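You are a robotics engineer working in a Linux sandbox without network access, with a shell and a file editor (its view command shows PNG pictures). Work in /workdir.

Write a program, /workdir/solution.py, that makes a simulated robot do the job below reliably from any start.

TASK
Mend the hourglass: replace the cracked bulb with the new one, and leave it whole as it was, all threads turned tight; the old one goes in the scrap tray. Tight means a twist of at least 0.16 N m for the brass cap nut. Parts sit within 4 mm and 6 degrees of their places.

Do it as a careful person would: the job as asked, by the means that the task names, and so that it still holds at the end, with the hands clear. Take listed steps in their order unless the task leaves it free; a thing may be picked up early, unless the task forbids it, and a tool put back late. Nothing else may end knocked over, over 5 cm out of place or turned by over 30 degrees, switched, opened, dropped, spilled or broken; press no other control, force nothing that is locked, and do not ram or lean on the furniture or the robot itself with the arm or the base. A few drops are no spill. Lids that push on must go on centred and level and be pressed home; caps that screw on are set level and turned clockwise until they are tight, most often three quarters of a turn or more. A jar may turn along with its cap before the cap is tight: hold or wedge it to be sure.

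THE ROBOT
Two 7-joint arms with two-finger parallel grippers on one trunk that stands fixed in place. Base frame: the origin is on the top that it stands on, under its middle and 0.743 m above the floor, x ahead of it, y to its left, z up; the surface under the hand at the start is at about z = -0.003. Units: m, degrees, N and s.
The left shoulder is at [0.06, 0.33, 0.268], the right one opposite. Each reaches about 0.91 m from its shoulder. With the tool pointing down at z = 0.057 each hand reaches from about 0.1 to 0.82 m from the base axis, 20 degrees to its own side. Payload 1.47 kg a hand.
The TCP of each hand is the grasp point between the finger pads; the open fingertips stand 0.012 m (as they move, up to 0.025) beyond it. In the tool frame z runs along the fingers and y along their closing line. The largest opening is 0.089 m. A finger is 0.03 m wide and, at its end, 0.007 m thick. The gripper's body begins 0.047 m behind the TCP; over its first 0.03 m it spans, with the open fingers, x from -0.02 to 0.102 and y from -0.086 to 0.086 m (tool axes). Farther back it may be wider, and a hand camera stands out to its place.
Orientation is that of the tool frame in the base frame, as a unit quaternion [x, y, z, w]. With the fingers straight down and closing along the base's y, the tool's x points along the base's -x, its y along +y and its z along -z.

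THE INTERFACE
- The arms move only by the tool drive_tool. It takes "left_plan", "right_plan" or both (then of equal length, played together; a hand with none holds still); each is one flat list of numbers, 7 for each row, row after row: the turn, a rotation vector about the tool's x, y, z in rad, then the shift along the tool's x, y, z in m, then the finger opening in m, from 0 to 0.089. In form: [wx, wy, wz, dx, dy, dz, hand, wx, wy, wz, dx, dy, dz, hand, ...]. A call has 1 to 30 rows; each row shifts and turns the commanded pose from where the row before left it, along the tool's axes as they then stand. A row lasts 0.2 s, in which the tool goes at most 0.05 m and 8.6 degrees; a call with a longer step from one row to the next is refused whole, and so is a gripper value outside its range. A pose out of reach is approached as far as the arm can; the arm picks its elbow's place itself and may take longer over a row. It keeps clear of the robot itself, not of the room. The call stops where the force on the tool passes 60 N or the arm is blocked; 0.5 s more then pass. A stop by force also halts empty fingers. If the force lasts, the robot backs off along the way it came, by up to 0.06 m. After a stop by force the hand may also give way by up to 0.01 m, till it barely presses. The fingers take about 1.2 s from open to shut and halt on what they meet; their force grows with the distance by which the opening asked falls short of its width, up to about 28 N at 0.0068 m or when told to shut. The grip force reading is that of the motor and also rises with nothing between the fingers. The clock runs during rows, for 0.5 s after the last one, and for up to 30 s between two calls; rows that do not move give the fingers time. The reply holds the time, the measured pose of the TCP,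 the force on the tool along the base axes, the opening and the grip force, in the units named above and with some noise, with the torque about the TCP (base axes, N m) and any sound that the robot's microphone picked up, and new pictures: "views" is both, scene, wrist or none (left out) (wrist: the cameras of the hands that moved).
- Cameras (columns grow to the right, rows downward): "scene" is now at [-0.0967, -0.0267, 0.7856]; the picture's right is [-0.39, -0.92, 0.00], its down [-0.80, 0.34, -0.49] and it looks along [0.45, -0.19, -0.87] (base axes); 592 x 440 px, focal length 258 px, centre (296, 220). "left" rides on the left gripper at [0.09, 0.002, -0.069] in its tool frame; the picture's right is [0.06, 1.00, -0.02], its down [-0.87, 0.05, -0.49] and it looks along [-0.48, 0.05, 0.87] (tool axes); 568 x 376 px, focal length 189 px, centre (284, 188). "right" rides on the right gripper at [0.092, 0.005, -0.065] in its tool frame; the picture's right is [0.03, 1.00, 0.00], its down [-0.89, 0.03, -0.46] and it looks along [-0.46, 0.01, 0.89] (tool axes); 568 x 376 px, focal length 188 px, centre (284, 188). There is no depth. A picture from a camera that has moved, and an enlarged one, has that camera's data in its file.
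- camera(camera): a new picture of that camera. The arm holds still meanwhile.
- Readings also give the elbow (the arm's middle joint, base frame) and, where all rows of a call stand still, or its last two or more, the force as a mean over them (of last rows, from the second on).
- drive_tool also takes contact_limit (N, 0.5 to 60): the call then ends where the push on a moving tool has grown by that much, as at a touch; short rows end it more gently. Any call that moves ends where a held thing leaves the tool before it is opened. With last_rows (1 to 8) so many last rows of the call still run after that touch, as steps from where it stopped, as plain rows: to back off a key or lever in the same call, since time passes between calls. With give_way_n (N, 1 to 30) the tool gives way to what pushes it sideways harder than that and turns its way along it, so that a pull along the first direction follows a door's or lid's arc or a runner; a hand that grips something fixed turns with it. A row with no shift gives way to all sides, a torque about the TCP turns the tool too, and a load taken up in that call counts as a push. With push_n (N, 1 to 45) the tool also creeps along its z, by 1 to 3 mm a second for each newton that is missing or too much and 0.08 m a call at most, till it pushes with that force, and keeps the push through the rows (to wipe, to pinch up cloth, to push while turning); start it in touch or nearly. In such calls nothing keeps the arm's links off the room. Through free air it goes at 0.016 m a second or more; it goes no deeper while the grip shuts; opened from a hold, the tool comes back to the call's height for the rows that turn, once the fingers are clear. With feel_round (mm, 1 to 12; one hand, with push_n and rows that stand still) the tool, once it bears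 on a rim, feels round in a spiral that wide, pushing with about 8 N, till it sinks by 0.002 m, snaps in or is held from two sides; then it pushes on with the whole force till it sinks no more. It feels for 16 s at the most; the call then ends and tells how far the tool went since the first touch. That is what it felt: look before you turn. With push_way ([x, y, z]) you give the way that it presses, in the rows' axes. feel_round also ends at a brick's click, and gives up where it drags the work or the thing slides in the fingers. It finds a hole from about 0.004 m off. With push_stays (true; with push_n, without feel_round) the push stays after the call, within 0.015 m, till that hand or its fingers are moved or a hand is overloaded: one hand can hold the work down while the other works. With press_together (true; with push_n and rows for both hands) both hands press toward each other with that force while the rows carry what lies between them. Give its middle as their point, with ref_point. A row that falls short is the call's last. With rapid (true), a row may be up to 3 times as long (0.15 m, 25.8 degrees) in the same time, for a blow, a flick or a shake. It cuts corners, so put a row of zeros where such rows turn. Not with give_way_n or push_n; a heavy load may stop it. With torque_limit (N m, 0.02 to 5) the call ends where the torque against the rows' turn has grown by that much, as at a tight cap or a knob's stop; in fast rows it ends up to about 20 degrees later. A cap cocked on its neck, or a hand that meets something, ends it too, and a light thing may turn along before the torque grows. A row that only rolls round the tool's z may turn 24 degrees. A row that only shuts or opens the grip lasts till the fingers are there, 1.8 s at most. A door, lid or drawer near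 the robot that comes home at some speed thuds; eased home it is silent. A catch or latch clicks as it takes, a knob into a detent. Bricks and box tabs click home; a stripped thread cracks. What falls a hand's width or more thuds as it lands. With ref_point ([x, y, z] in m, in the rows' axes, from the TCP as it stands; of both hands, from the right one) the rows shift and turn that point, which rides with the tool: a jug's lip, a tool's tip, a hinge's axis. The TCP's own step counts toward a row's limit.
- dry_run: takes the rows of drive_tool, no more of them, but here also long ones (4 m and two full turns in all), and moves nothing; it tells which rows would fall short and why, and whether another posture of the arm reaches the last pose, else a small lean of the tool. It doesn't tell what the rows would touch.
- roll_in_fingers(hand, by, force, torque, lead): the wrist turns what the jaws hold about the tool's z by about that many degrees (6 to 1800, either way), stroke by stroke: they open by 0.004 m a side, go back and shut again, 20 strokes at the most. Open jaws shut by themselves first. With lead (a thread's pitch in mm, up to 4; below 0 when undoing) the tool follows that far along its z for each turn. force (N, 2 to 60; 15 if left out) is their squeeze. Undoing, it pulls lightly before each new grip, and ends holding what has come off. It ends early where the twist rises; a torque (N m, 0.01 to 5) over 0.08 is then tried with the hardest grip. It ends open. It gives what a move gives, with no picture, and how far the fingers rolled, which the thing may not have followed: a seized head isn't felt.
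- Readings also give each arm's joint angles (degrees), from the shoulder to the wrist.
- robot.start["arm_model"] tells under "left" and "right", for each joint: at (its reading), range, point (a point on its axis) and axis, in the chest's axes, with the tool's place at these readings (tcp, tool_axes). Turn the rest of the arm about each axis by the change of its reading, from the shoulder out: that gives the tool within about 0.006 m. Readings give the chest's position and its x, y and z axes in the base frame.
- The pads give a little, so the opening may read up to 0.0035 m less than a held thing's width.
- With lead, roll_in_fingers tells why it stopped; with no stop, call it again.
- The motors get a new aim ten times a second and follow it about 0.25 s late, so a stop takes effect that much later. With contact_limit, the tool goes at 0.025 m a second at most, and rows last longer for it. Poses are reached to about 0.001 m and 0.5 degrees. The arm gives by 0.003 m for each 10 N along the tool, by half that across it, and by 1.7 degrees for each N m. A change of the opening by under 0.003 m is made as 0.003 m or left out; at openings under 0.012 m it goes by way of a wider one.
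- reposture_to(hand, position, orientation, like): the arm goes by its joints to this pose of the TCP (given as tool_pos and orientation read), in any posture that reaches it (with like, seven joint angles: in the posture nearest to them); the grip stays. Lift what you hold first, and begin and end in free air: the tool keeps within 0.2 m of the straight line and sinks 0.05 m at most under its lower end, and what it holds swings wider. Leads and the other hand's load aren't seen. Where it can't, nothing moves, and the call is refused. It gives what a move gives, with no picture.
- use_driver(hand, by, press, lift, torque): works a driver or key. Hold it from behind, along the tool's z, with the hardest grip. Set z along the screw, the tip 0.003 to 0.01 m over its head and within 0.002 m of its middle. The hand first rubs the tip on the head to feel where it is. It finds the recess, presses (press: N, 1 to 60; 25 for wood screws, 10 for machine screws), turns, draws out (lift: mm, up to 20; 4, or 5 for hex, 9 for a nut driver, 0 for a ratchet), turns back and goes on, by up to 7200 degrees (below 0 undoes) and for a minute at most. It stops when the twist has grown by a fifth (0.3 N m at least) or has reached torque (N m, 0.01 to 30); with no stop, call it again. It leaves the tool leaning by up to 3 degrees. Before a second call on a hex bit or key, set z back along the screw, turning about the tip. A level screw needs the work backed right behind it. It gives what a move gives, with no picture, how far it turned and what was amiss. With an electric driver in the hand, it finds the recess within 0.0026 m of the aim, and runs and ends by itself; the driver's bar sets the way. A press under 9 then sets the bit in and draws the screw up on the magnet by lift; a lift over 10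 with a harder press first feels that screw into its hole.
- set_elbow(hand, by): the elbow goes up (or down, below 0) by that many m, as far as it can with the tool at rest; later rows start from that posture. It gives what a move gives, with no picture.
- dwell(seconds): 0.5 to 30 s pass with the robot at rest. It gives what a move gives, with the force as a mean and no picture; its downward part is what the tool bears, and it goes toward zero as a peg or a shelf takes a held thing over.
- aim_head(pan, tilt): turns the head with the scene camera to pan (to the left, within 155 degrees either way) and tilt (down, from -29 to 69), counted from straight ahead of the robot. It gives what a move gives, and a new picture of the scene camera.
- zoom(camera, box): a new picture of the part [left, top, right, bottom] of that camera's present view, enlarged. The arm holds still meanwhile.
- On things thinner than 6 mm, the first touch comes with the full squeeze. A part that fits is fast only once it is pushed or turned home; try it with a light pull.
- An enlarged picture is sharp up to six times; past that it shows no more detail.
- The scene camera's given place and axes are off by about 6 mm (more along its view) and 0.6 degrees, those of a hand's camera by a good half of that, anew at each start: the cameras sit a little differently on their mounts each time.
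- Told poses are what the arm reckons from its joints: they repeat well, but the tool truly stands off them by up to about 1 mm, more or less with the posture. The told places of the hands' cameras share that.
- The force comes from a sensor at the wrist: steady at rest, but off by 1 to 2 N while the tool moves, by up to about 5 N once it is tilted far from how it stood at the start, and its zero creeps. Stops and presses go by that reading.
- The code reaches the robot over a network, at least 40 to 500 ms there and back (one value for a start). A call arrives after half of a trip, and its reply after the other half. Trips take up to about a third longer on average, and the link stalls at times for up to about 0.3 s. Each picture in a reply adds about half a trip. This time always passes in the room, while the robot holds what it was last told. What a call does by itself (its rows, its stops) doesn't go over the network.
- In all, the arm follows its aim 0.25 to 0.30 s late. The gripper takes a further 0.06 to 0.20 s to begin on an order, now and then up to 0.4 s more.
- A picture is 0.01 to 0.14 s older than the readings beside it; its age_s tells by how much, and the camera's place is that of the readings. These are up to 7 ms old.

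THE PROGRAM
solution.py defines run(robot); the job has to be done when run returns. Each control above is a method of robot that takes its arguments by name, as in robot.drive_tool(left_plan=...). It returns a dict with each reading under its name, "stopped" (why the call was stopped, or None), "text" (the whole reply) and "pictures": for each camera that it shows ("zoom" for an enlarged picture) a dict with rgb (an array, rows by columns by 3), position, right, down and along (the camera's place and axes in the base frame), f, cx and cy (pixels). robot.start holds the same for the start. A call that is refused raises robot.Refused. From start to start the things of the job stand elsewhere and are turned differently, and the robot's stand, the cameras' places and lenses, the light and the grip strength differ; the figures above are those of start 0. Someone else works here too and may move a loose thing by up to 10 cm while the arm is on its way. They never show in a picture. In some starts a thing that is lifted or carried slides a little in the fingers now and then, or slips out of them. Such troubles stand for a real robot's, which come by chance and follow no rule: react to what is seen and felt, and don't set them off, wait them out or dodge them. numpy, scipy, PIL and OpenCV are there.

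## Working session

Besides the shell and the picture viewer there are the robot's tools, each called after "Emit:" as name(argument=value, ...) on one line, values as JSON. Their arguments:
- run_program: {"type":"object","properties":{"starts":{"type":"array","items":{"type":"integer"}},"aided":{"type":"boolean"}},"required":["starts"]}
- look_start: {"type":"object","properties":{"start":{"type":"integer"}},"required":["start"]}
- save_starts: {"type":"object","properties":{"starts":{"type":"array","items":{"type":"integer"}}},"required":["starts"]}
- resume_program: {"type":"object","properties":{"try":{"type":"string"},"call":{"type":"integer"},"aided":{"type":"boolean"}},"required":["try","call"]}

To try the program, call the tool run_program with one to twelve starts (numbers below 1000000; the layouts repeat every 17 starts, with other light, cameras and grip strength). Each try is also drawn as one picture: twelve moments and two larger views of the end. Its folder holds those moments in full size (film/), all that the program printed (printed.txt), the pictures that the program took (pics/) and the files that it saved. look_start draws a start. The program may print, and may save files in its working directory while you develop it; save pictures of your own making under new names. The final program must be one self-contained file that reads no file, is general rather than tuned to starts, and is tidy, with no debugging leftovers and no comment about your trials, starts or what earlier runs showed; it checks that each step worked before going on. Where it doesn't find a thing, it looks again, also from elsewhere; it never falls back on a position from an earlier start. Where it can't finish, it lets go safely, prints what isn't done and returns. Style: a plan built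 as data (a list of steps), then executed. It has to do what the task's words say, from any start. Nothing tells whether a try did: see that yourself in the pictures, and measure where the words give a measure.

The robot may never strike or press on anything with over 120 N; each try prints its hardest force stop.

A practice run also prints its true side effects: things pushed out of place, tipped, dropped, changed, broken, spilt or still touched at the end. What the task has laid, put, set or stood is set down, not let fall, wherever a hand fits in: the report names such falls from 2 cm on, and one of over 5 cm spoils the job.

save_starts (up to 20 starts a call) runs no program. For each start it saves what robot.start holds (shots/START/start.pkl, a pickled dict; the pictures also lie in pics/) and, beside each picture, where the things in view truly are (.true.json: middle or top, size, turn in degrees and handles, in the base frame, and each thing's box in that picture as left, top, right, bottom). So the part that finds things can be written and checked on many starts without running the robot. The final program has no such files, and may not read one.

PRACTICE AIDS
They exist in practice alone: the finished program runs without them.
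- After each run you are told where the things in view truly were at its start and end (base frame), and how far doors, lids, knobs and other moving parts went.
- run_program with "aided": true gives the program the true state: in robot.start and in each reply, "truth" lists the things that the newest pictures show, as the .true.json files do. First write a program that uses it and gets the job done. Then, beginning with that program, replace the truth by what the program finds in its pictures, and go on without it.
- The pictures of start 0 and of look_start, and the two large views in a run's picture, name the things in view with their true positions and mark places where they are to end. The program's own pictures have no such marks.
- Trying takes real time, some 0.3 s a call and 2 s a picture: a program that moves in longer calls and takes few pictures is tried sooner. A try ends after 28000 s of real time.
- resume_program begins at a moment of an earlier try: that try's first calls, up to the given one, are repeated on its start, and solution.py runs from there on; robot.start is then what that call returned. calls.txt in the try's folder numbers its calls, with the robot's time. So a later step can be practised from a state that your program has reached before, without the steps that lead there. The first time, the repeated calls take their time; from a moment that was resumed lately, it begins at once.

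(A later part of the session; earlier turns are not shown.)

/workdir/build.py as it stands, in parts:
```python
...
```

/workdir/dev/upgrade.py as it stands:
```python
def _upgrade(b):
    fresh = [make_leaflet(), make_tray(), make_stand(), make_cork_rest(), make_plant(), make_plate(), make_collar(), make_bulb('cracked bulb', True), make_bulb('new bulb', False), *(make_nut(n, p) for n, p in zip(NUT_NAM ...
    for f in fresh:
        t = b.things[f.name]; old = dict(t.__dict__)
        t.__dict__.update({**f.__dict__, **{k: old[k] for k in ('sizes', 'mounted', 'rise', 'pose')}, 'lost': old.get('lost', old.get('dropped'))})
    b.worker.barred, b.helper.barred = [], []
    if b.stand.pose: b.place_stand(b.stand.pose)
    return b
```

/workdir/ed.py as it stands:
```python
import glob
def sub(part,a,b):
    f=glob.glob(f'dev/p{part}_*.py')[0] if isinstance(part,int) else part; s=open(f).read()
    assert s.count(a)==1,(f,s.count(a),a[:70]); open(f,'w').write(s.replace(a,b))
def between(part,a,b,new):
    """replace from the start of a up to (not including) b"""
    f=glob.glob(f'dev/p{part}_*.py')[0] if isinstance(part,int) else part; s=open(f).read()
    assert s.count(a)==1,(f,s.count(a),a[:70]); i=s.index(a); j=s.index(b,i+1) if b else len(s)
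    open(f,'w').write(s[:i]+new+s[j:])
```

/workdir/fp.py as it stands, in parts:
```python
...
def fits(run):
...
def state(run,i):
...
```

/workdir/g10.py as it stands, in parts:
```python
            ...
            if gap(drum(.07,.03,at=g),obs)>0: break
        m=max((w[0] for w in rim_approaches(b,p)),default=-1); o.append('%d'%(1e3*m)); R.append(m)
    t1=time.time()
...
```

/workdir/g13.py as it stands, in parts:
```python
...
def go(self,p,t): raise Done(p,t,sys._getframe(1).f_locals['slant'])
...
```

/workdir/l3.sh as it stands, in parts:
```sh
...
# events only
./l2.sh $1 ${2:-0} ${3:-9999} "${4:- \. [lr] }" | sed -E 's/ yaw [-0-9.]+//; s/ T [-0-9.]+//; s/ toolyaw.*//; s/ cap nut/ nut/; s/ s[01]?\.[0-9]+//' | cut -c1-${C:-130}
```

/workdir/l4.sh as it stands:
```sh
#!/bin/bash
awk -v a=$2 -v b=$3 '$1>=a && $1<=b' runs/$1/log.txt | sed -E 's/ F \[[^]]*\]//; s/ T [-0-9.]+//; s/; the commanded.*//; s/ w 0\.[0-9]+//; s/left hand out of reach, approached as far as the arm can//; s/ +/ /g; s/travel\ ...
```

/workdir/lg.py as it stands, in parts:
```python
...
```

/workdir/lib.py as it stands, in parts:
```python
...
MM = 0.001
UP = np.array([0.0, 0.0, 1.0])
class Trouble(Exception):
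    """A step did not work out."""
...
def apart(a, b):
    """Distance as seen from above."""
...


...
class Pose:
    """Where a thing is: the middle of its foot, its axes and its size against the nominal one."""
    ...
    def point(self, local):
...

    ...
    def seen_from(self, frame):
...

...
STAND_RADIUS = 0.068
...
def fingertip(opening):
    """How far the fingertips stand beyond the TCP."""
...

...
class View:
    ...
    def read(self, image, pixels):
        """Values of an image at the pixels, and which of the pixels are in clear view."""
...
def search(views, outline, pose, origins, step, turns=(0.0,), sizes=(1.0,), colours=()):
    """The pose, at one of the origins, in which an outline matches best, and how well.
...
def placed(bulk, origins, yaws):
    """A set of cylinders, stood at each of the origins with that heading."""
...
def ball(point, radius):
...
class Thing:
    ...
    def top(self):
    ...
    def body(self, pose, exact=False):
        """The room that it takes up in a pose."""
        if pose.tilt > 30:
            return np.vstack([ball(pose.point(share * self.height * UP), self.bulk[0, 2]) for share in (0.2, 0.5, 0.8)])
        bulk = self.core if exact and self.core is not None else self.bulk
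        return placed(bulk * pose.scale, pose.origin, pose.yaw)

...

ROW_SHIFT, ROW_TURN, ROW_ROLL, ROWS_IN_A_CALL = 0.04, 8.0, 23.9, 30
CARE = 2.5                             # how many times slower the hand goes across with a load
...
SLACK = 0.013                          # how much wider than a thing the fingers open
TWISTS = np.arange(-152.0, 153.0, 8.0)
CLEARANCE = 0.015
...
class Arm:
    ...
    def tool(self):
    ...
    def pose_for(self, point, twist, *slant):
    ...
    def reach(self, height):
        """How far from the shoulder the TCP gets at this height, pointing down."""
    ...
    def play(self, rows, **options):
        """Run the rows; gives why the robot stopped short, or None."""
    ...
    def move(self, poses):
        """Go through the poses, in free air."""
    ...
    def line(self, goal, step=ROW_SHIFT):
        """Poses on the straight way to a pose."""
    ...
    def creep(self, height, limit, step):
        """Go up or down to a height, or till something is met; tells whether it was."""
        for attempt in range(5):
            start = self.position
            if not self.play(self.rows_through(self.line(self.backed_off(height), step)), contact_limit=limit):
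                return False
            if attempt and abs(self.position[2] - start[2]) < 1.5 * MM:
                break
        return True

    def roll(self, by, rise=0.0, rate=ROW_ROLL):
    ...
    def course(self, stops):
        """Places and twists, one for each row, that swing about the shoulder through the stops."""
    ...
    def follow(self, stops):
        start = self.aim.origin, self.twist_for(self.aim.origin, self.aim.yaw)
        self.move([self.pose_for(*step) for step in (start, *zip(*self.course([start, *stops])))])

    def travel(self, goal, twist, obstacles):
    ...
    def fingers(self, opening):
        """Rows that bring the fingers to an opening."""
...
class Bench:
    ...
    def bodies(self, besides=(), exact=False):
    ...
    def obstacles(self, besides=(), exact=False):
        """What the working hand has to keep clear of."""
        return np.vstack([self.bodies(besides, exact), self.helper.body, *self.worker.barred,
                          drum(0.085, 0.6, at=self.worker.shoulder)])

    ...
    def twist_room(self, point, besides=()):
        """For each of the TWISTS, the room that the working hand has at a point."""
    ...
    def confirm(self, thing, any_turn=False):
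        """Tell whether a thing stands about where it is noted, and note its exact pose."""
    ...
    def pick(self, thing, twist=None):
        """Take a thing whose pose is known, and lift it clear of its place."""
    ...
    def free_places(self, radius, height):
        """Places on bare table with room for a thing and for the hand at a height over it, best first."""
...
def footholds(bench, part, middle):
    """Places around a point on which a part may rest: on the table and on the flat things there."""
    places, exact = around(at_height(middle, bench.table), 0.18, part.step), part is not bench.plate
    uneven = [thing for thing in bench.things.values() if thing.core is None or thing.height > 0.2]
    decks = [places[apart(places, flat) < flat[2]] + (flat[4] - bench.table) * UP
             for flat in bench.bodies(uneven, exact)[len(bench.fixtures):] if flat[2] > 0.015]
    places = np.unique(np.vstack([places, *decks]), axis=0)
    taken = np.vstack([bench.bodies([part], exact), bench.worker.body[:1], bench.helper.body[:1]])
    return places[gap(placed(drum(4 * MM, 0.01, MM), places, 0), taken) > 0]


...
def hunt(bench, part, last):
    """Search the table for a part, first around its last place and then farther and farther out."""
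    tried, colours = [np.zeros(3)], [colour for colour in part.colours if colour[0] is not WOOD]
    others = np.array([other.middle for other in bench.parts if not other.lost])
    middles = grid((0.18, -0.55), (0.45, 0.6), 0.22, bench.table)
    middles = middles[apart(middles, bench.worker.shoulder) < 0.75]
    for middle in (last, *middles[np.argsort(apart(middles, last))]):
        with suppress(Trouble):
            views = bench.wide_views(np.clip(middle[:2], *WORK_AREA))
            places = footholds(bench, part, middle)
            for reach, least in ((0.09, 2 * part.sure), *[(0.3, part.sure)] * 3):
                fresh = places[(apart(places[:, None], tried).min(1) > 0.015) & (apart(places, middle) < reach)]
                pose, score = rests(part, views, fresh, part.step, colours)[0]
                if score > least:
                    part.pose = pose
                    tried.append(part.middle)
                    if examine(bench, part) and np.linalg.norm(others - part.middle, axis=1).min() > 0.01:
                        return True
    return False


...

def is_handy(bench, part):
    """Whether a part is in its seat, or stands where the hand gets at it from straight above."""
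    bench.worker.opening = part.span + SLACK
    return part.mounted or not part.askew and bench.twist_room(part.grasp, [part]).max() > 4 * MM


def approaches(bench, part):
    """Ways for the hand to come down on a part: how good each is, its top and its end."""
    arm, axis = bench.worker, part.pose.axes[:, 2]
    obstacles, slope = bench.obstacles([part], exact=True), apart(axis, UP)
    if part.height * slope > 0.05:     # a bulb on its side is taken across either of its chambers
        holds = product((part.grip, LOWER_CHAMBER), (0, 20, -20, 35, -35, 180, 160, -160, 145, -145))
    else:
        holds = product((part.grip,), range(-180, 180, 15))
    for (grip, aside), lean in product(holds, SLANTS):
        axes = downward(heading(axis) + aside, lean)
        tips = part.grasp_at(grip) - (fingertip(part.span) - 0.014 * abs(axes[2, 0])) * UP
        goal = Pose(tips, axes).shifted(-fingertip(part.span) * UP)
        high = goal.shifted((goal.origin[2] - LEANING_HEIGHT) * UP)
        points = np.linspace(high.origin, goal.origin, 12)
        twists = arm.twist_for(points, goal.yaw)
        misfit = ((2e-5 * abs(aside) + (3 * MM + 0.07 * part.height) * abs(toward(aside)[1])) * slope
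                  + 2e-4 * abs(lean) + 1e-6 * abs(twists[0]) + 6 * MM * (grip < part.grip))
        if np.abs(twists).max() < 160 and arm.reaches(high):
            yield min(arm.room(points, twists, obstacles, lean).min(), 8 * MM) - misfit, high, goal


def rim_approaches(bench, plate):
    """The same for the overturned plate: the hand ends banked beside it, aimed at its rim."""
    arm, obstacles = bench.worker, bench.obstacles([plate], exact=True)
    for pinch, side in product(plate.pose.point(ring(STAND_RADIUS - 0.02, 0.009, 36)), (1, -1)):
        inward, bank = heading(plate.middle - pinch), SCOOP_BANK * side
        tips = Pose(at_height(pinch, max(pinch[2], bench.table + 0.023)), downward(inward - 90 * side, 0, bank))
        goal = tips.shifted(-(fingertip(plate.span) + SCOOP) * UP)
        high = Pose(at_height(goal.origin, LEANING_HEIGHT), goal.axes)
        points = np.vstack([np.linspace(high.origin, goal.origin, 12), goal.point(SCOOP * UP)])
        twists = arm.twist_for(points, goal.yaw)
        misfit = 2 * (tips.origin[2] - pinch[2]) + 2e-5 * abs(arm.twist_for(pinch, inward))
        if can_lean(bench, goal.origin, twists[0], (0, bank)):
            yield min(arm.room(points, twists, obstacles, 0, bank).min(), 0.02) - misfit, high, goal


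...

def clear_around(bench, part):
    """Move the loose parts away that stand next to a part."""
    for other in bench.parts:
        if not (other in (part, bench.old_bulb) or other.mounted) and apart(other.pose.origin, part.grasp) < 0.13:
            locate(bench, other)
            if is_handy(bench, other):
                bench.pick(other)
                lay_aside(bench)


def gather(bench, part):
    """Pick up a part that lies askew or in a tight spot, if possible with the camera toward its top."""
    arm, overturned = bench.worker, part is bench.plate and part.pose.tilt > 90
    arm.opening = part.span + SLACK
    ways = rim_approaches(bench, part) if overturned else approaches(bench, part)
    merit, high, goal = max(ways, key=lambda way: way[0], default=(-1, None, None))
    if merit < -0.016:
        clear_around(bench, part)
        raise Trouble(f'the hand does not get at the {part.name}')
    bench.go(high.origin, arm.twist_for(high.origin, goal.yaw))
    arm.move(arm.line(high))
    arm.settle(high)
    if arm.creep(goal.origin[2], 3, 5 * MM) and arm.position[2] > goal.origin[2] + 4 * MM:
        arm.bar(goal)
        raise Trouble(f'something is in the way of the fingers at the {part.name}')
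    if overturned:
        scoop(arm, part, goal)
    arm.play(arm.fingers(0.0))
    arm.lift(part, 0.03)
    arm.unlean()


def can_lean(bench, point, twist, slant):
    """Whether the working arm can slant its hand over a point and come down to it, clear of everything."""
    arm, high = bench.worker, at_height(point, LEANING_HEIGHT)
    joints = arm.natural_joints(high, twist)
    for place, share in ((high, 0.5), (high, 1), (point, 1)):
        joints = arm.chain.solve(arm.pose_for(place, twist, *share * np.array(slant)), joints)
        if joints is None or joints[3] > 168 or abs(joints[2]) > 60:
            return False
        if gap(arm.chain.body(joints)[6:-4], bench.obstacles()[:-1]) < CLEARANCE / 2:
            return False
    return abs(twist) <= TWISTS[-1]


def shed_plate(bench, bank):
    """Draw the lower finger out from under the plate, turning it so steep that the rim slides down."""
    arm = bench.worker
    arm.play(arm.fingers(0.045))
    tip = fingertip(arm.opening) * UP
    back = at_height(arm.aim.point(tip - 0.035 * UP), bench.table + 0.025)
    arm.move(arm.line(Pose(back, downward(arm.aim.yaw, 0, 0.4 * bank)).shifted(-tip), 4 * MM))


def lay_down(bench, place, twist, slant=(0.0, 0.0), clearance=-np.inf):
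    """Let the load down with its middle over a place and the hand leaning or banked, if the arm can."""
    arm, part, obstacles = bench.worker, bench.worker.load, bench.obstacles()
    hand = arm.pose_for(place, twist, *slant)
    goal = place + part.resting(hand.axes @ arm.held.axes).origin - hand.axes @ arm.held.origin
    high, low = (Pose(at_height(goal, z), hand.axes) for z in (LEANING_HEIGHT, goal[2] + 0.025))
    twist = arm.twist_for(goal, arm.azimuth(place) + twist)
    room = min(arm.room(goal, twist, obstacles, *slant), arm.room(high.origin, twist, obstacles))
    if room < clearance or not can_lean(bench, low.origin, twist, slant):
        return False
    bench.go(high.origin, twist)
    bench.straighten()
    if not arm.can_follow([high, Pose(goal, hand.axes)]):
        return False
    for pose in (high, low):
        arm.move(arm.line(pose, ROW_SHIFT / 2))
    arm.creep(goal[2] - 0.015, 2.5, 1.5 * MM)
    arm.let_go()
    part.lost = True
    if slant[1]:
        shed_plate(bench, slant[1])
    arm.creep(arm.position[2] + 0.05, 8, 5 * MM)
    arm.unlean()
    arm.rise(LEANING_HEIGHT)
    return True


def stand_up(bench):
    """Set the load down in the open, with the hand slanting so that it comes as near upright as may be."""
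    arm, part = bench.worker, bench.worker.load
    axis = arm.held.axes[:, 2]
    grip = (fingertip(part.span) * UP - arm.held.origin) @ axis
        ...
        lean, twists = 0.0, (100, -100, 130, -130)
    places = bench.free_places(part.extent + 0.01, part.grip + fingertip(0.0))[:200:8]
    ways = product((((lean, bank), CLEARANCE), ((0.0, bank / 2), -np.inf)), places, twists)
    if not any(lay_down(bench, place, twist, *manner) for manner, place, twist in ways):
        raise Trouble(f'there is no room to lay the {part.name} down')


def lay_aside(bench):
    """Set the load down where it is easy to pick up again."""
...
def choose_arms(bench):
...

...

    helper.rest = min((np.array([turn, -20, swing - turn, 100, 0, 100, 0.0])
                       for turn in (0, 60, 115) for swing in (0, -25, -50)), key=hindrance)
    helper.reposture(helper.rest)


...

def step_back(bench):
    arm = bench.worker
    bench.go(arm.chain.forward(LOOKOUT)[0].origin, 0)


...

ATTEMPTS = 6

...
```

```bash
cd /workdir && python - <<'E'
from ed import *
sub(5,"ROWS_IN_A_CALL = 0.04, 8.0","ROWS_IN_A_CALL = 0.037, 8.0")
sub(5,"""        self.move([self.pose_for(*step) for step in (start, *zip(*self.course([start, *stops])))])
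""","""        first, *rest = (self.pose_for(*step) for way in ([start], [start, *stops]) for step in zip(*self.course(way)))
        self.move(self.line(first) + rest)
""")
sub(6,"""        return np.vstack([self.bodies(besides, exact), self.helper.body, *self.worker.barred,
""","""        idle_hand = [] if self.way_out else [ball(self.helper.tool.point([0.03, 0, -0.07]), 0.1)]
        return np.vstack([self.bodies(besides, exact), self.helper.body, *idle_hand, *self.worker.barred,
""")
sub(8,"""    step_back(bench)
    helper.play(helper.fingers(0.0))
""","""    step_back(bench)
""")
sub(8,"""key=hindrance)
""","""key=hindrance)
    helper.play(helper.fingers(0.0))
""")
sub(8,"ATTEMPTS = 6","ATTEMPTS = 8")
sub(4,"""        if pose.tilt > 30:
""","""        if pose.tilt > 150:
            return placed(self.bulk * pose.scale, pose.point(self.height * UP), pose.yaw)
        if pose.tilt > 30:
""")
sub(7,"""    places = np.unique(np.vstack([places, *decks]), axis=0)
""","""    places = np.unique(np.vstack([places, *decks]), axis=0)
    places = places[apart(places, bench.worker.shoulder) < bench.worker.reach(0.0) + part.extent]
""")
sub(7,"""    middles = middles[apart(middles, bench.worker.shoulder) < 0.75]
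""","""    middles = middles[apart(middles, bench.worker.shoulder) < bench.worker.reach(0.0)]
""")
between(7,"def is_handy(bench, part):","    if part.height * slope",'''def is_handy(bench, part):
    """Whether a part is in its seat, or stands beside the stand where the hand gets at it from straight above."""
    bench.worker.opening = part.span + SLACK
    standing = not part.askew and apart(part.middle, bench.stand.pose.origin) > STAND_RADIUS
    return part.mounted or standing and bench.twist_room(part.grasp, [part]).max() > 4 * MM


def approaches(bench, part, obstacles):
    """Ways for the hand to come down on a part: how good each is, its top and its end."""
    arm, axis = bench.worker, part.pose.axes[:, 2]
    slope = apart(axis, UP)
''')
sub(7,"""def rim_approaches(bench, plate):""","""def rim_approaches(bench, plate, obstacles):""")
sub(7,"""    arm, obstacles = bench.worker, bench.obstacles([plate], exact=True)
""","""    arm = bench.worker
""")
between(7,"def clear_around(bench, part):","    bench.go(high.origin, arm.twist_for",'''def best_approach(bench, part, ways, *without):
    """The best of the ways to a part, as it would be without certain things in the way."""
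    bench.worker.opening = part.span + SLACK
    obstacles = bench.obstacles([part, *without], exact=True)
    return max(ways(bench, part, obstacles), key=lambda way: way[0], default=(-1, None, None))


def clear_around(bench, part, ways):
    """Move the loose parts away that hinder the hand at a part."""
    near = [other for other in bench.parts if other not in (part, bench.old_bulb)
            and not (other.mounted or other.lost) and apart(other.middle, part.grasp) < 0.15]
    for other in sorted(near, key=lambda other: -best_approach(bench, part, ways, other)[0]):
        if best_approach(bench, part, ways)[0] > min(best_approach(bench, part, ways, *near)[0] - 3 * MM, 0):
            return
        if is_handy(bench, other) and bench.confirm(other):
            bench.pick(other)
            lay_aside(bench)


def gather(bench, part):
    """Pick up a part that lies askew or in a tight spot, if possible with the camera toward its top."""
    arm, overturned = bench.worker, part is bench.plate and part.pose.tilt > 90
    ways = rim_approaches if overturned else approaches
    clear_around(bench, part, ways)
    merit, high, goal = best_approach(bench, part, ways)
    if merit < -0.016:
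        raise Trouble(f'the hand does not get at the {part.name}')
''')
sub(7,"""    if room < clearance or not can_lean(bench, low.origin, twist, slant):
""","""    if room < clearance or abs(twist) > TWISTS[-1] or any(slant) and not can_lean(bench, low.origin, twist, slant):
""")
sub(7,"""    return abs(twist) <= TWISTS[-1]
""","""    return True
""")
sub(7,"        if can_lean(bench, goal.origin, twists[0], (0, bank)):","        if abs(twists[0]) <= TWISTS[-1] and can_lean(bench, goal.origin, twists[0], (0, bank)):")
between(7,"    places = bench.free_places(part.extent","        raise Trouble(f'there is no room to lay",'''    places = bench.free_places(part.extent + 0.01, part.grip + fingertip(0.0))[::5]
    manners = ((lean, bank), CLEARANCE), ((lean, bank), 3 * MM), ((0.0, bank / 2), -np.inf)
    if not any(lay_down(bench, place, twist, *manner) for manner, place, twist in product(manners, places, twists)):
''')
E
python build.py final out=lib.py; sed -i "s/max((w\[0\] for w in rim_approaches(b,p)),default=-1)/best_approach(b,p,rim_approaches)[0]/" g10.py
cat > g14.py <<'E'
exec(open('g13.py').read().split('for k in [*sorted')[0])
for r,i,n,name in (('042_start2',15,432,'new bulb'),('042_start9',13,416,'cracked bulb')):
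    b=state(r,i); p=b.things[name]; arm=b.worker; p.mounted=False
    d=[d for d in fits(r) if d['tag'].startswith('inhand grip') and d['n']==n][0]
    v=d['views'][0]; p.pose=Pose(*d['pose']); arm.load=p; arm.held=p.pose.seen_from(Pose(v['p'],v['R'])); t0=time.time()
    try: stand_up(b)
    except Done as e: print(r,e,time.time()-t0)
E
python g14.py; f() { awk -v a=$2 -v b=$3 '$1>=a && $1<=b' runs/$1/log.txt | grep -E "examine|inhand|TROUBLE|gather/creep" | sed -E 's/ T [-0-9.]+//; s/ e0\.[0-9]+//; s/ +/ /g; s/.._dplay//; s/ yaw [-0-9.]+//; s/ q \[[^]]*\]//' | cut -d' ' -f2,4- | cut -c1-120; }; f 042_start7 280 406; python - <<'E'
from fp import *
b=state('042_start7',13)
for t in b.things.values(): print(t.name,t.pose and t.pose.origin)
E
```

```text
2166 lines
042_start2 (array([0.286, 0.548, 0.27 ]), np.float64(102.39259461227704), (np.float64(89.03990322747657), 0.0)) 0.5805642604827881
042_start9 (array([0.399, 0.055, 0.27 ]), np.float64(-71.33476604750129), (np.float64(91.64209019033373), 0.0)) 0.417863130569458
280 TROUBLE the cracked bulb slipped out of the fingers
295 examine cracked bulb True 0.44 [ 0.4069 0.1907 -0.0076] t90 h111 err [-0.1 0.7 7.4] tilt 90
298 . l gather/cree 30 [0.3928 0.2287 0.1204] tw-53 F [0.5, 0.5, -0.2] w 0.0653
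299 . l gather/cree 18 [0.3922 0.2284 0.0419] tw-53 F [0.3, 0.5, -0.3] w 0.0653 STOP in row 18 (left hand): the force on
300 . l gather/cree 3 [0.3929 0.2291 0.0419] tw-53 F [0.1, 0.3, 2.6] w 0.0653 STOP in row 2 (left hand): the force on th
300 TROUBLE something is in the way of the fingers at the cracked bulb
314 examine cracked bulb True 0.49 [ 0.4067 0.1904 -0.0069] t90 h111 err [-0.3 0.4 8.1] tilt 90
322 TROUBLE the new bulb is no longer where it was seen
336 examine cracked bulb True 0.49 [ 0.4067 0.1904 -0.0071] t90 h111 err [-0.3 0.4 7.9] tilt 90
359 examine new bulb True 0.29 [ 0.3587 0.2901 -0.0036] t1 h-105 err [-0.3 2.1 3.4] tilt 0
366 inhand grip new bulb err [0.6 0.3 3.4] tilt 0 toolyaw -160
378 inhand down new bulb err [-0.8 1.3 3.8] tilt 0 toolyaw -68
380 TROUBLE the hand does not get at the cracked bulb
397 examine cracked bulb True 0.50 [ 0.4069 0.1907 -0.0076] t90 h111 err [-0.1 0.7 7.4] tilt 90
400 . l gather/cree 30 [0.3616 0.2643 0.1149] tw143 F [0.5, 0.0, 0.5] w 0.0647
401 . l gather/cree 18 [0.3857 0.2347 0.0344] tw147 F [0.5, 0.4, 0.2] w 0.0647
403 inhand grip cracked bulb err [1.6 2.1 7.3] tilt 90 toolyaw 130
406 TROUBLE the hand does not get the cracked bulb over the scrap tray
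leaflet [ 0.524  0.256 -0.007]
scrap tray [ 0.236  0.468 -0.007]
stand [ 0.287  0.044 -0.007]
new bulb [ 0.356  0.288 -0.007]
cork rest [ 0.248  0.246 -0.007]
plant [ 0.584 -0.272 -0.007]
first cap nut [ 0.381 -0.106 -0.007]
second cap nut [ 0.306 -0.119 -0.007]
third cap nut [ 0.231 -0.134 -0.007]
top plate [ 0.485 -0.075 -0.007]
cork collar [ 0.35  -0.181 -0.007]
cracked bulb [0.287 0.044 0.014]
```

```bash
cd /workdir; grep -h -B3 "no longer where" runs/0{26,29,30,33,42}_*/log.txt | grep "fit match" | sed -E 's/ +/ /g; s/ y[-0-9.]+ t[0-9.]+ s[0-9.]+//; s/ yaw.*//' | cut -d' ' -f2,6- | cut -c1-120; python - <<'E'
import glob,re,numpy as np,collections
S=collections.defaultdict(list)
for f in glob.glob('runs/0[234][0-9]_*/log.txt'):
    if int(f[5:8]) not in (26,29,30,33,42): continue
    for l in open(f):
        m=re.search(r'fit match (\D+) (0\.\d\d)',l)
        if m: S[m[1].split()[-1] if 'bulb' not in m[1] else m[1]].append(float(m[2]))
for k,v in S.items(): print(k,len(v),np.percentile(v,[1,5,10,25,50]).round(2))
E
```

```text
294 cork collar 0.11 [ 0.4183 -0.1359 -0.005 ] moved [8.9 0.6 0. ] 
376 top plate 0.07 [ 0.3913 0.4125 -0.0094] moved [-4.6 -8. 0. ] 
419 stand 0.25 [ 0.317 0.1482 -0.0056] moved [ 1.4 -12.8 0. ] | rise 1.0 
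323 top plate 0.43 [ 0.1559 -0.1571 0.0054] moved [ 6.5 -4.7 0. ] 
337 top plate 0.35 [ 0.1612 -0.1534 0.0054] moved [ 1.8 -9.2 0. ] 
346 top plate 0.40 [ 0.151 -0.1525 0.006 ] moved [-8.5 -8.2 0.6] 
348 top plate 0.42 [ 0.1563 -0.1575 0.0054] moved [ 5.3 -5. 0. ] 
357 top plate 0.42 [ 0.1593 -0.1441 0.0061] moved [8.3 8.4 0.7] 
359 top plate 0.33 [ 0.1619 -0.1537 0.0054] moved [ 2.6 -9.6 0. ] 
371 top plate 0.43 [ 0.1563 -0.1576 0.0054] moved [ 5.5 -5.2 0. ] 
380 top plate 0.42 [ 0.1596 -0.1442 0.0062] moved [8.8 8.1 0.7] 
382 top plate 0.31 [ 0.1614 -0.1541 0.0054] moved [ 1.8 -9.8 0. ] 
479 stand 0.24 [ 0.1755 -0.1038 -0.0086] moved [ 4.3 -3.5 0. ] | rise 0.0 
495 stand 0.13 [ 0.1858 -0.1152 -0.0086] moved [ 13.7 -13.4 0. ] | rise 0.0 
270 cork collar 0.89 [ 0.4094 -0.0596 -0.0075] moved [-0.1 0.2 -0.1] 
272 cork collar 0.14 [ 0.4083 -0.0658 -0.0074] moved [-1.1 -6.1 0. ] 
287 cork collar 0.10 [ 0.2921 0.1498 -0.0051] moved [1.6 0.7 0. ] 
516 second cap nut 0.47 [ 0.3531 0.3518 -0.0089] moved [3.2 6.5 0. ] 
527 second cap nut 0.73 [ 0.3499 0.3454 -0.0084] moved [-0.1 0.1 0.5] 
529 second cap nut 0.40 [ 0.3536 0.3513 -0.0089] moved [3.7 5.9 0. ] 
340 new bulb 0.35 [ 0.3269 0.2799 -0.0037] moved [ 6.9 3.9 -0.7] 
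342 new bulb 0.46 [ 0.333 0.2814 -0.003 ] moved [6.2 1.5 0. ] 
358 new bulb 0.42 [ 0.3284 0.2825 -0.0057] moved [ 1.5 2.6 -2.7] 
360 new bulb 0.37 [ 0.3334 0.2893 -0.003 ] moved [5.1 6.9 0. ] 
382 new bulb 0.48 [ 0.3336 0.2815 -0.003 ] moved [ 5.4 -1. 0. ] 
361 top plate 0.10 [ 0.3893 -0.141 -0.01 ] moved [8. 1.1 0. ] 
348 cork collar 0.11 [ 0.3792 0.5316 -0.0032] moved [-1.2 6.3 0. ] 
422 cork collar 0.17 [ 0.4007 -0.0679 -0.0054] moved [ -1.7 -10.1 0. ] err [-13.3 44.1 -0.4]
322 new bulb 0.50 [ 0.3685 0.2902 -0.0074] moved [ 8.1 -4.4 0. ] err [ 9.5 2.2 -0.4]
stand 4443 [0.32 0.39 0.42 0.47 0.52]
collar 248 [0.09 0.18 0.72 0.78 0.83]
cracked bulb 118 [0.71 0.81 0.82 0.84 0.87]
new bulb 263 [0.35 0.63 0.79 0.82 0.84]
plate 234 [0.08 0.29 0.4  0.6  0.63]
nut 425 [0.14 0.45 0.48 0.51 0.55]
```

```bash
cd /workdir && ls && wc -l dev/*.py && cat build.py
```

```text
build.py
cal.pkl
cal.py
d1.py
d2.py
d3.py
d4.py
d5.py
d6.py
d7.py
d8.py
d9.py
dev
e1.py
e2.py
e3.py
e4.py
ed.py
ev.py
final_a.py
fp.py
g1.py
g10.py
g11.py
g12.py
g13.py
g14.py
g2.py
g3.py
g4.py
g5.py
g6.py
g7.py
g8.py
g9.py
l2.sh
l3.sh
l4.sh
lay.py
lg.py
lib.py
lib_old.py
lib_prev.py
log.txt
lv.sh
m1.sh
mock.py
mont.py
multi.py
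pics
pm.py
pv.py
q1.py
runs
s1.py
s2.py
s3.py
s4.py
s5.py
s6.py
sh.sh
shots
solution.py
start0
sv.py
t1.py
t10.py
t2.py
t3.py
t4.py
t5.py
t6.py
t7.py
t8.py
t9.py
tidy.py
tq.py
tq2.py
ty.py
v
vis.py
wk.py
     86 dev/arm1.py
     54 dev/base0.py
    126 dev/explore9.py
    109 dev/p1_geometry.py
     89 dev/p2_shapes.py
    202 dev/p3_vision.py
    185 dev/p4_things.py
    384 dev/p5_arm.py
    304 dev/p6_bench.py
    309 dev/p7_fallen.py
    578 dev/p8_steps.py
     24 dev/shp.py
    130 dev/tail.py
      8 dev/upgrade.py
     32 dev/x1.py
     33 dev/x2.py
     31 dev/x3.py
     13 dev/x4.py
     31 dev/x45.py
     19 dev/x5.py
      5 dev/x6.py
      3 dev/x7.py
     13 dev/xm.py
   2768 total
"""build.py [final | debug [steps=0-5,8] [state=RUN:INDEX] [extra=FILE]] [out=FILE]"""
import sys,glob,zlib,base64
opt=dict(a.split('=') for a in sys.argv[1:] if '=' in a)
src='\n\n\n'.join(open(f).read().strip('\n') for f in sorted(glob.glob('dev/p[0-9]_*.py')))+'\n'
if 'final' not in sys.argv:
    o=''
    if 'steps' in opt: o+='STEPS = %r\n'%[i for r in opt['steps'].split(',') for i in range(int(r.split('-')[0]),int(r.split('-')[-1])+1)]
    if 'state' in opt:
        run,i=opt['state'].split(':'); o+='STATE = %r\n'%base64.b64encode(zlib.compress(open(f'runs/{run}/'+(f'state{int(i):02d}' if i.isdigit() else i)+'.pkl','rb').read()))
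        print([l for l in open(f'runs/{run}/log.txt') if f'STEP {i} ' in l])
    if 'extra' in opt: o+=open(opt['extra']).read()
    src+=open('dev/tail.py').read().replace('#OPTIONS\n',open('dev/upgrade.py').read()+o)
open(opt.get('out','solution.py'),'w').write(src); print(len(src.split('\n')),'lines')
```

```bash
cd /workdir && cat mock.py && cat tidy.py && nproc
```

```text
import sys,pickle,time,numpy as np,lib
from lib import *
from lg import load
import glob,json
RUNS={int(r.split('start')[1]):r[5:] for r in sorted(glob.glob('runs/01[01]_start*'))}
class Robot:
    class Refused(Exception): pass
    def __init__(s,n):
        s.start=pickle.load(open(f'shots/{n}/start.pkl','rb')); s.r=dict(s.start); s.L=load(RUNS[n]); s.t=0; s.calls=0; s.pics=0
        s.ch={k:Chain(s.r['arm_model'][k],s.r['chest position']) for k in('left','right')}
    def rep(s,**k): s.calls+=1; return {**s.r,'stopped':None,'text':'',**k}
    def pic(s,side):
        tag='s0scene' if side=='scene' else 's1' if s.r[side+'_joint angles'][0]>10 else 's0'; s.pics+=1
        c=[c for c in s.L if c['tag']==tag and (side=='scene' or c['side']==side)][0]
        return c
    def camera(s,camera): return s.rep(pictures={camera:s.pic(camera) if s.calls>1 else s.start['pictures'][camera]})
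    def aim_head(s,**k): return s.rep(pictures={'scene':s.pic('scene')})
    def zoom(s,camera,box):
        assert 0<=box[0]<box[2]<=568 and 0<=box[1]<box[3]<=376,box
        return s.rep(pictures={'zoom':s.pic(camera)})
    def dry_run(s,**k): return s.rep()
    def put(s,side,p,q):
        s.r[side+'_tool_pos']=p.origin; s.r[side+'_orientation']=Rotation.from_matrix(p.axes).as_quat(); s.r[side+'_joint angles']=q
    def reposture_to(s,hand,position,like,orientation):
        s.put(hand,s.ch[hand].forward(np.array(like))[0],like); s.t+=3.5; return s.rep()
    def drive_tool(s,**k):
        side='left' if 'left_plan' in k else 'right'; rows=np.reshape(k[side+'_plan'],(-1,7)); assert 0<len(rows)<=30
        p=Pose(np.array(s.r[side+'_tool_pos']),Rotation.from_quat(s.r[side+'_orientation']).as_matrix()); q=np.array(s.r[side+'_joint angles'])
        for r in rows:
            w=np.degrees(r[:3]); assert np.linalg.norm(r[3:6])<=.05 and 0<=r[6]<=.089,r
            assert np.linalg.norm(w)<8.6 or (abs(w[2])<24 and np.abs(w[:2]).max()<1e-3 and np.abs(r[3:5]).max()<1e-5),(w,r)
            p=p.carrying(Pose(r[3:6],turned(w)))
        if p.tilt>179:
            a=B.worker if B.worker.side==side else B.helper; sg=s.ch[side].spindles[0,2]; q=np.array([sg*a.azimuth(p.origin),0,0,120,0,60,-sg*a.twist_for(p.origin,p.yaw)])
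        q2=s.ch[side].solve(p,q)
        if q2 is None: print('   no IK',p.origin.round(3)); q2=q
        s.put(side,p,q2); s.t+=.8+.2*len(rows)
        if rows[-1,6]>0: s.r[side+'_width']=s.o=rows[-1,6]
        else: s.r[side+'_width']=s.o-.014
        s.r[side+'_force']=[0,0,k.get('push_n',0)]
        if 'torque_limit' in k and CUR[0].rise<=0: return s.rep(stopped='torque')
        return s.rep()
creep0=Arm.creep
def creep(self,h,limit,step):
    f=sys._getframe(1).f_code.co_name; g=sys._getframe(2).f_code.co_name
    if f=='touch': creep0(self,h+.0186,limit,step); return True
    if f=='lower' and limit!=3: creep0(self,h+.012,limit,step); return True
    if f=='is_threaded' and (g=='start_nut' or CUR[0].rise<THREAD): return True
    return creep0(self,h,limit,step)
def tq(arm,by):
    arm.play(arm.roll(by)); TQ[0]=TQ[0]+.04 if by else 0; return TQ[0]
TQ=[0]; lib.torque_after=tq
Arm.creep=creep; search0,fit0=lib.search,lib.fit
for n in map(int,sys.argv[1:]):
    R=Robot(n); B=Bench(R); lib.search,lib.fit=search0,fit0; out=[]
    for i,st in enumerate(PLAN):
        CUR=[B.things[st.thing]] if st.thing else []; t0=time.time()
        try: st.action(B,*CUR)
        except Trouble as e: print('   TROUBLE',st,e); break
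        if i==0:
            import sv; T=sv.layout(n); h=T['hourglass stand']; out.append('views %d walls %s'%(len(B.overview),(B.fixtures[2:,1]+[5,-5]).round(2))+' err '+str([int(1e3*apart(B.things[k].pose.origin,sv.cen(T[m]))) if m in T and B.things[k].pose else None for k,m in (('stand','hourglass stand'),('new bulb','new bulb'),('scrap tray','scrap'),('cork rest','cork rest'))])+' %.0fs'%(time.time()-t0))
            B.place_stand(Pose(np.array([*h['centre'][:2],-.003]),turned((h['yaw']+90)*UP),h['size'][0]/.136))
            lib.search=lambda v,o,p,*a,**k:(p,.9); lib.fit=lambda v,o,p,**k:(p,.9)
        if i==1: out.append('%s %s'%(B.worker.side,B.helper.rest[[0,2]]))
        if i==3: out.append('shift %s'%(B.stand.pose.origin-B.home.origin)[:2].round(2))
        if 8<=i<=12: B.worker.opening=CUR[0].span+SLACK; out.append("%d,%d:d%d,r%d"%(*(CUR[0].pose.origin[:2]*100),100*apart(CUR[0].pose.origin,B.stand.pose.origin),1000*B.twist_room(CUR[0].grasp,CUR).max()))
        if st.action is hold_stand: out.append('hold %d %s %.0fs'%(0,B.helper.reading('joint angles').round(),time.time()-t0))
        if i==3 or st.action is hold_stand: B.worker.opening=.033; out.append(str([int(np.ptp(stroke_range(B,k))) for k in B.nuts]))
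    print(n%17,*out,'t%.0f calls %d pics %d'%(R.t,R.calls,R.pics))
import ast,re,collections
s=open('solution.py').read(); t=ast.parse(s)
words=collections.Counter(re.findall(r'[A-Za-z_]\w*',re.sub(r'""".*?"""|#.*?\n','\n',s,flags=re.S)))
for n in ast.walk(t):
    if isinstance(n,(ast.FunctionDef,ast.ClassDef)) and words[n.name]<2 and n.name!='run': print('unused def',n.name)
    if isinstance(n,ast.Name) and isinstance(n.ctx,ast.Store) and words[n.id]<2: print('unused name',n.id)
    if isinstance(n,ast.Attribute) and isinstance(n.ctx,ast.Store) and words[n.attr]<2: print('unused attr',n.attr)
    if isinstance(n,ast.FunctionDef):
        st={x.id for x in ast.walk(n) if isinstance(x,ast.Name) and isinstance(x.ctx,ast.Store)}|{a.arg for a in n.args.args}
        ld={x.id for x in ast.walk(n) if isinstance(x,ast.Name) and isinstance(x.ctx,ast.Load)}
        for v in st-ld-{'_','self'}: print('unused local',n.name,v)
print('long',[i+1 for i,l in enumerate(s.split('\n')) if len(l)>120])
print('suspicious',re.findall(r'.*(?:open\(|truth|pickle|debug|TODO|trial run|earlier run).*',s))
print('prints',s.count('print('), 'blank3', s.count('\n\n\n\n'))
2
```

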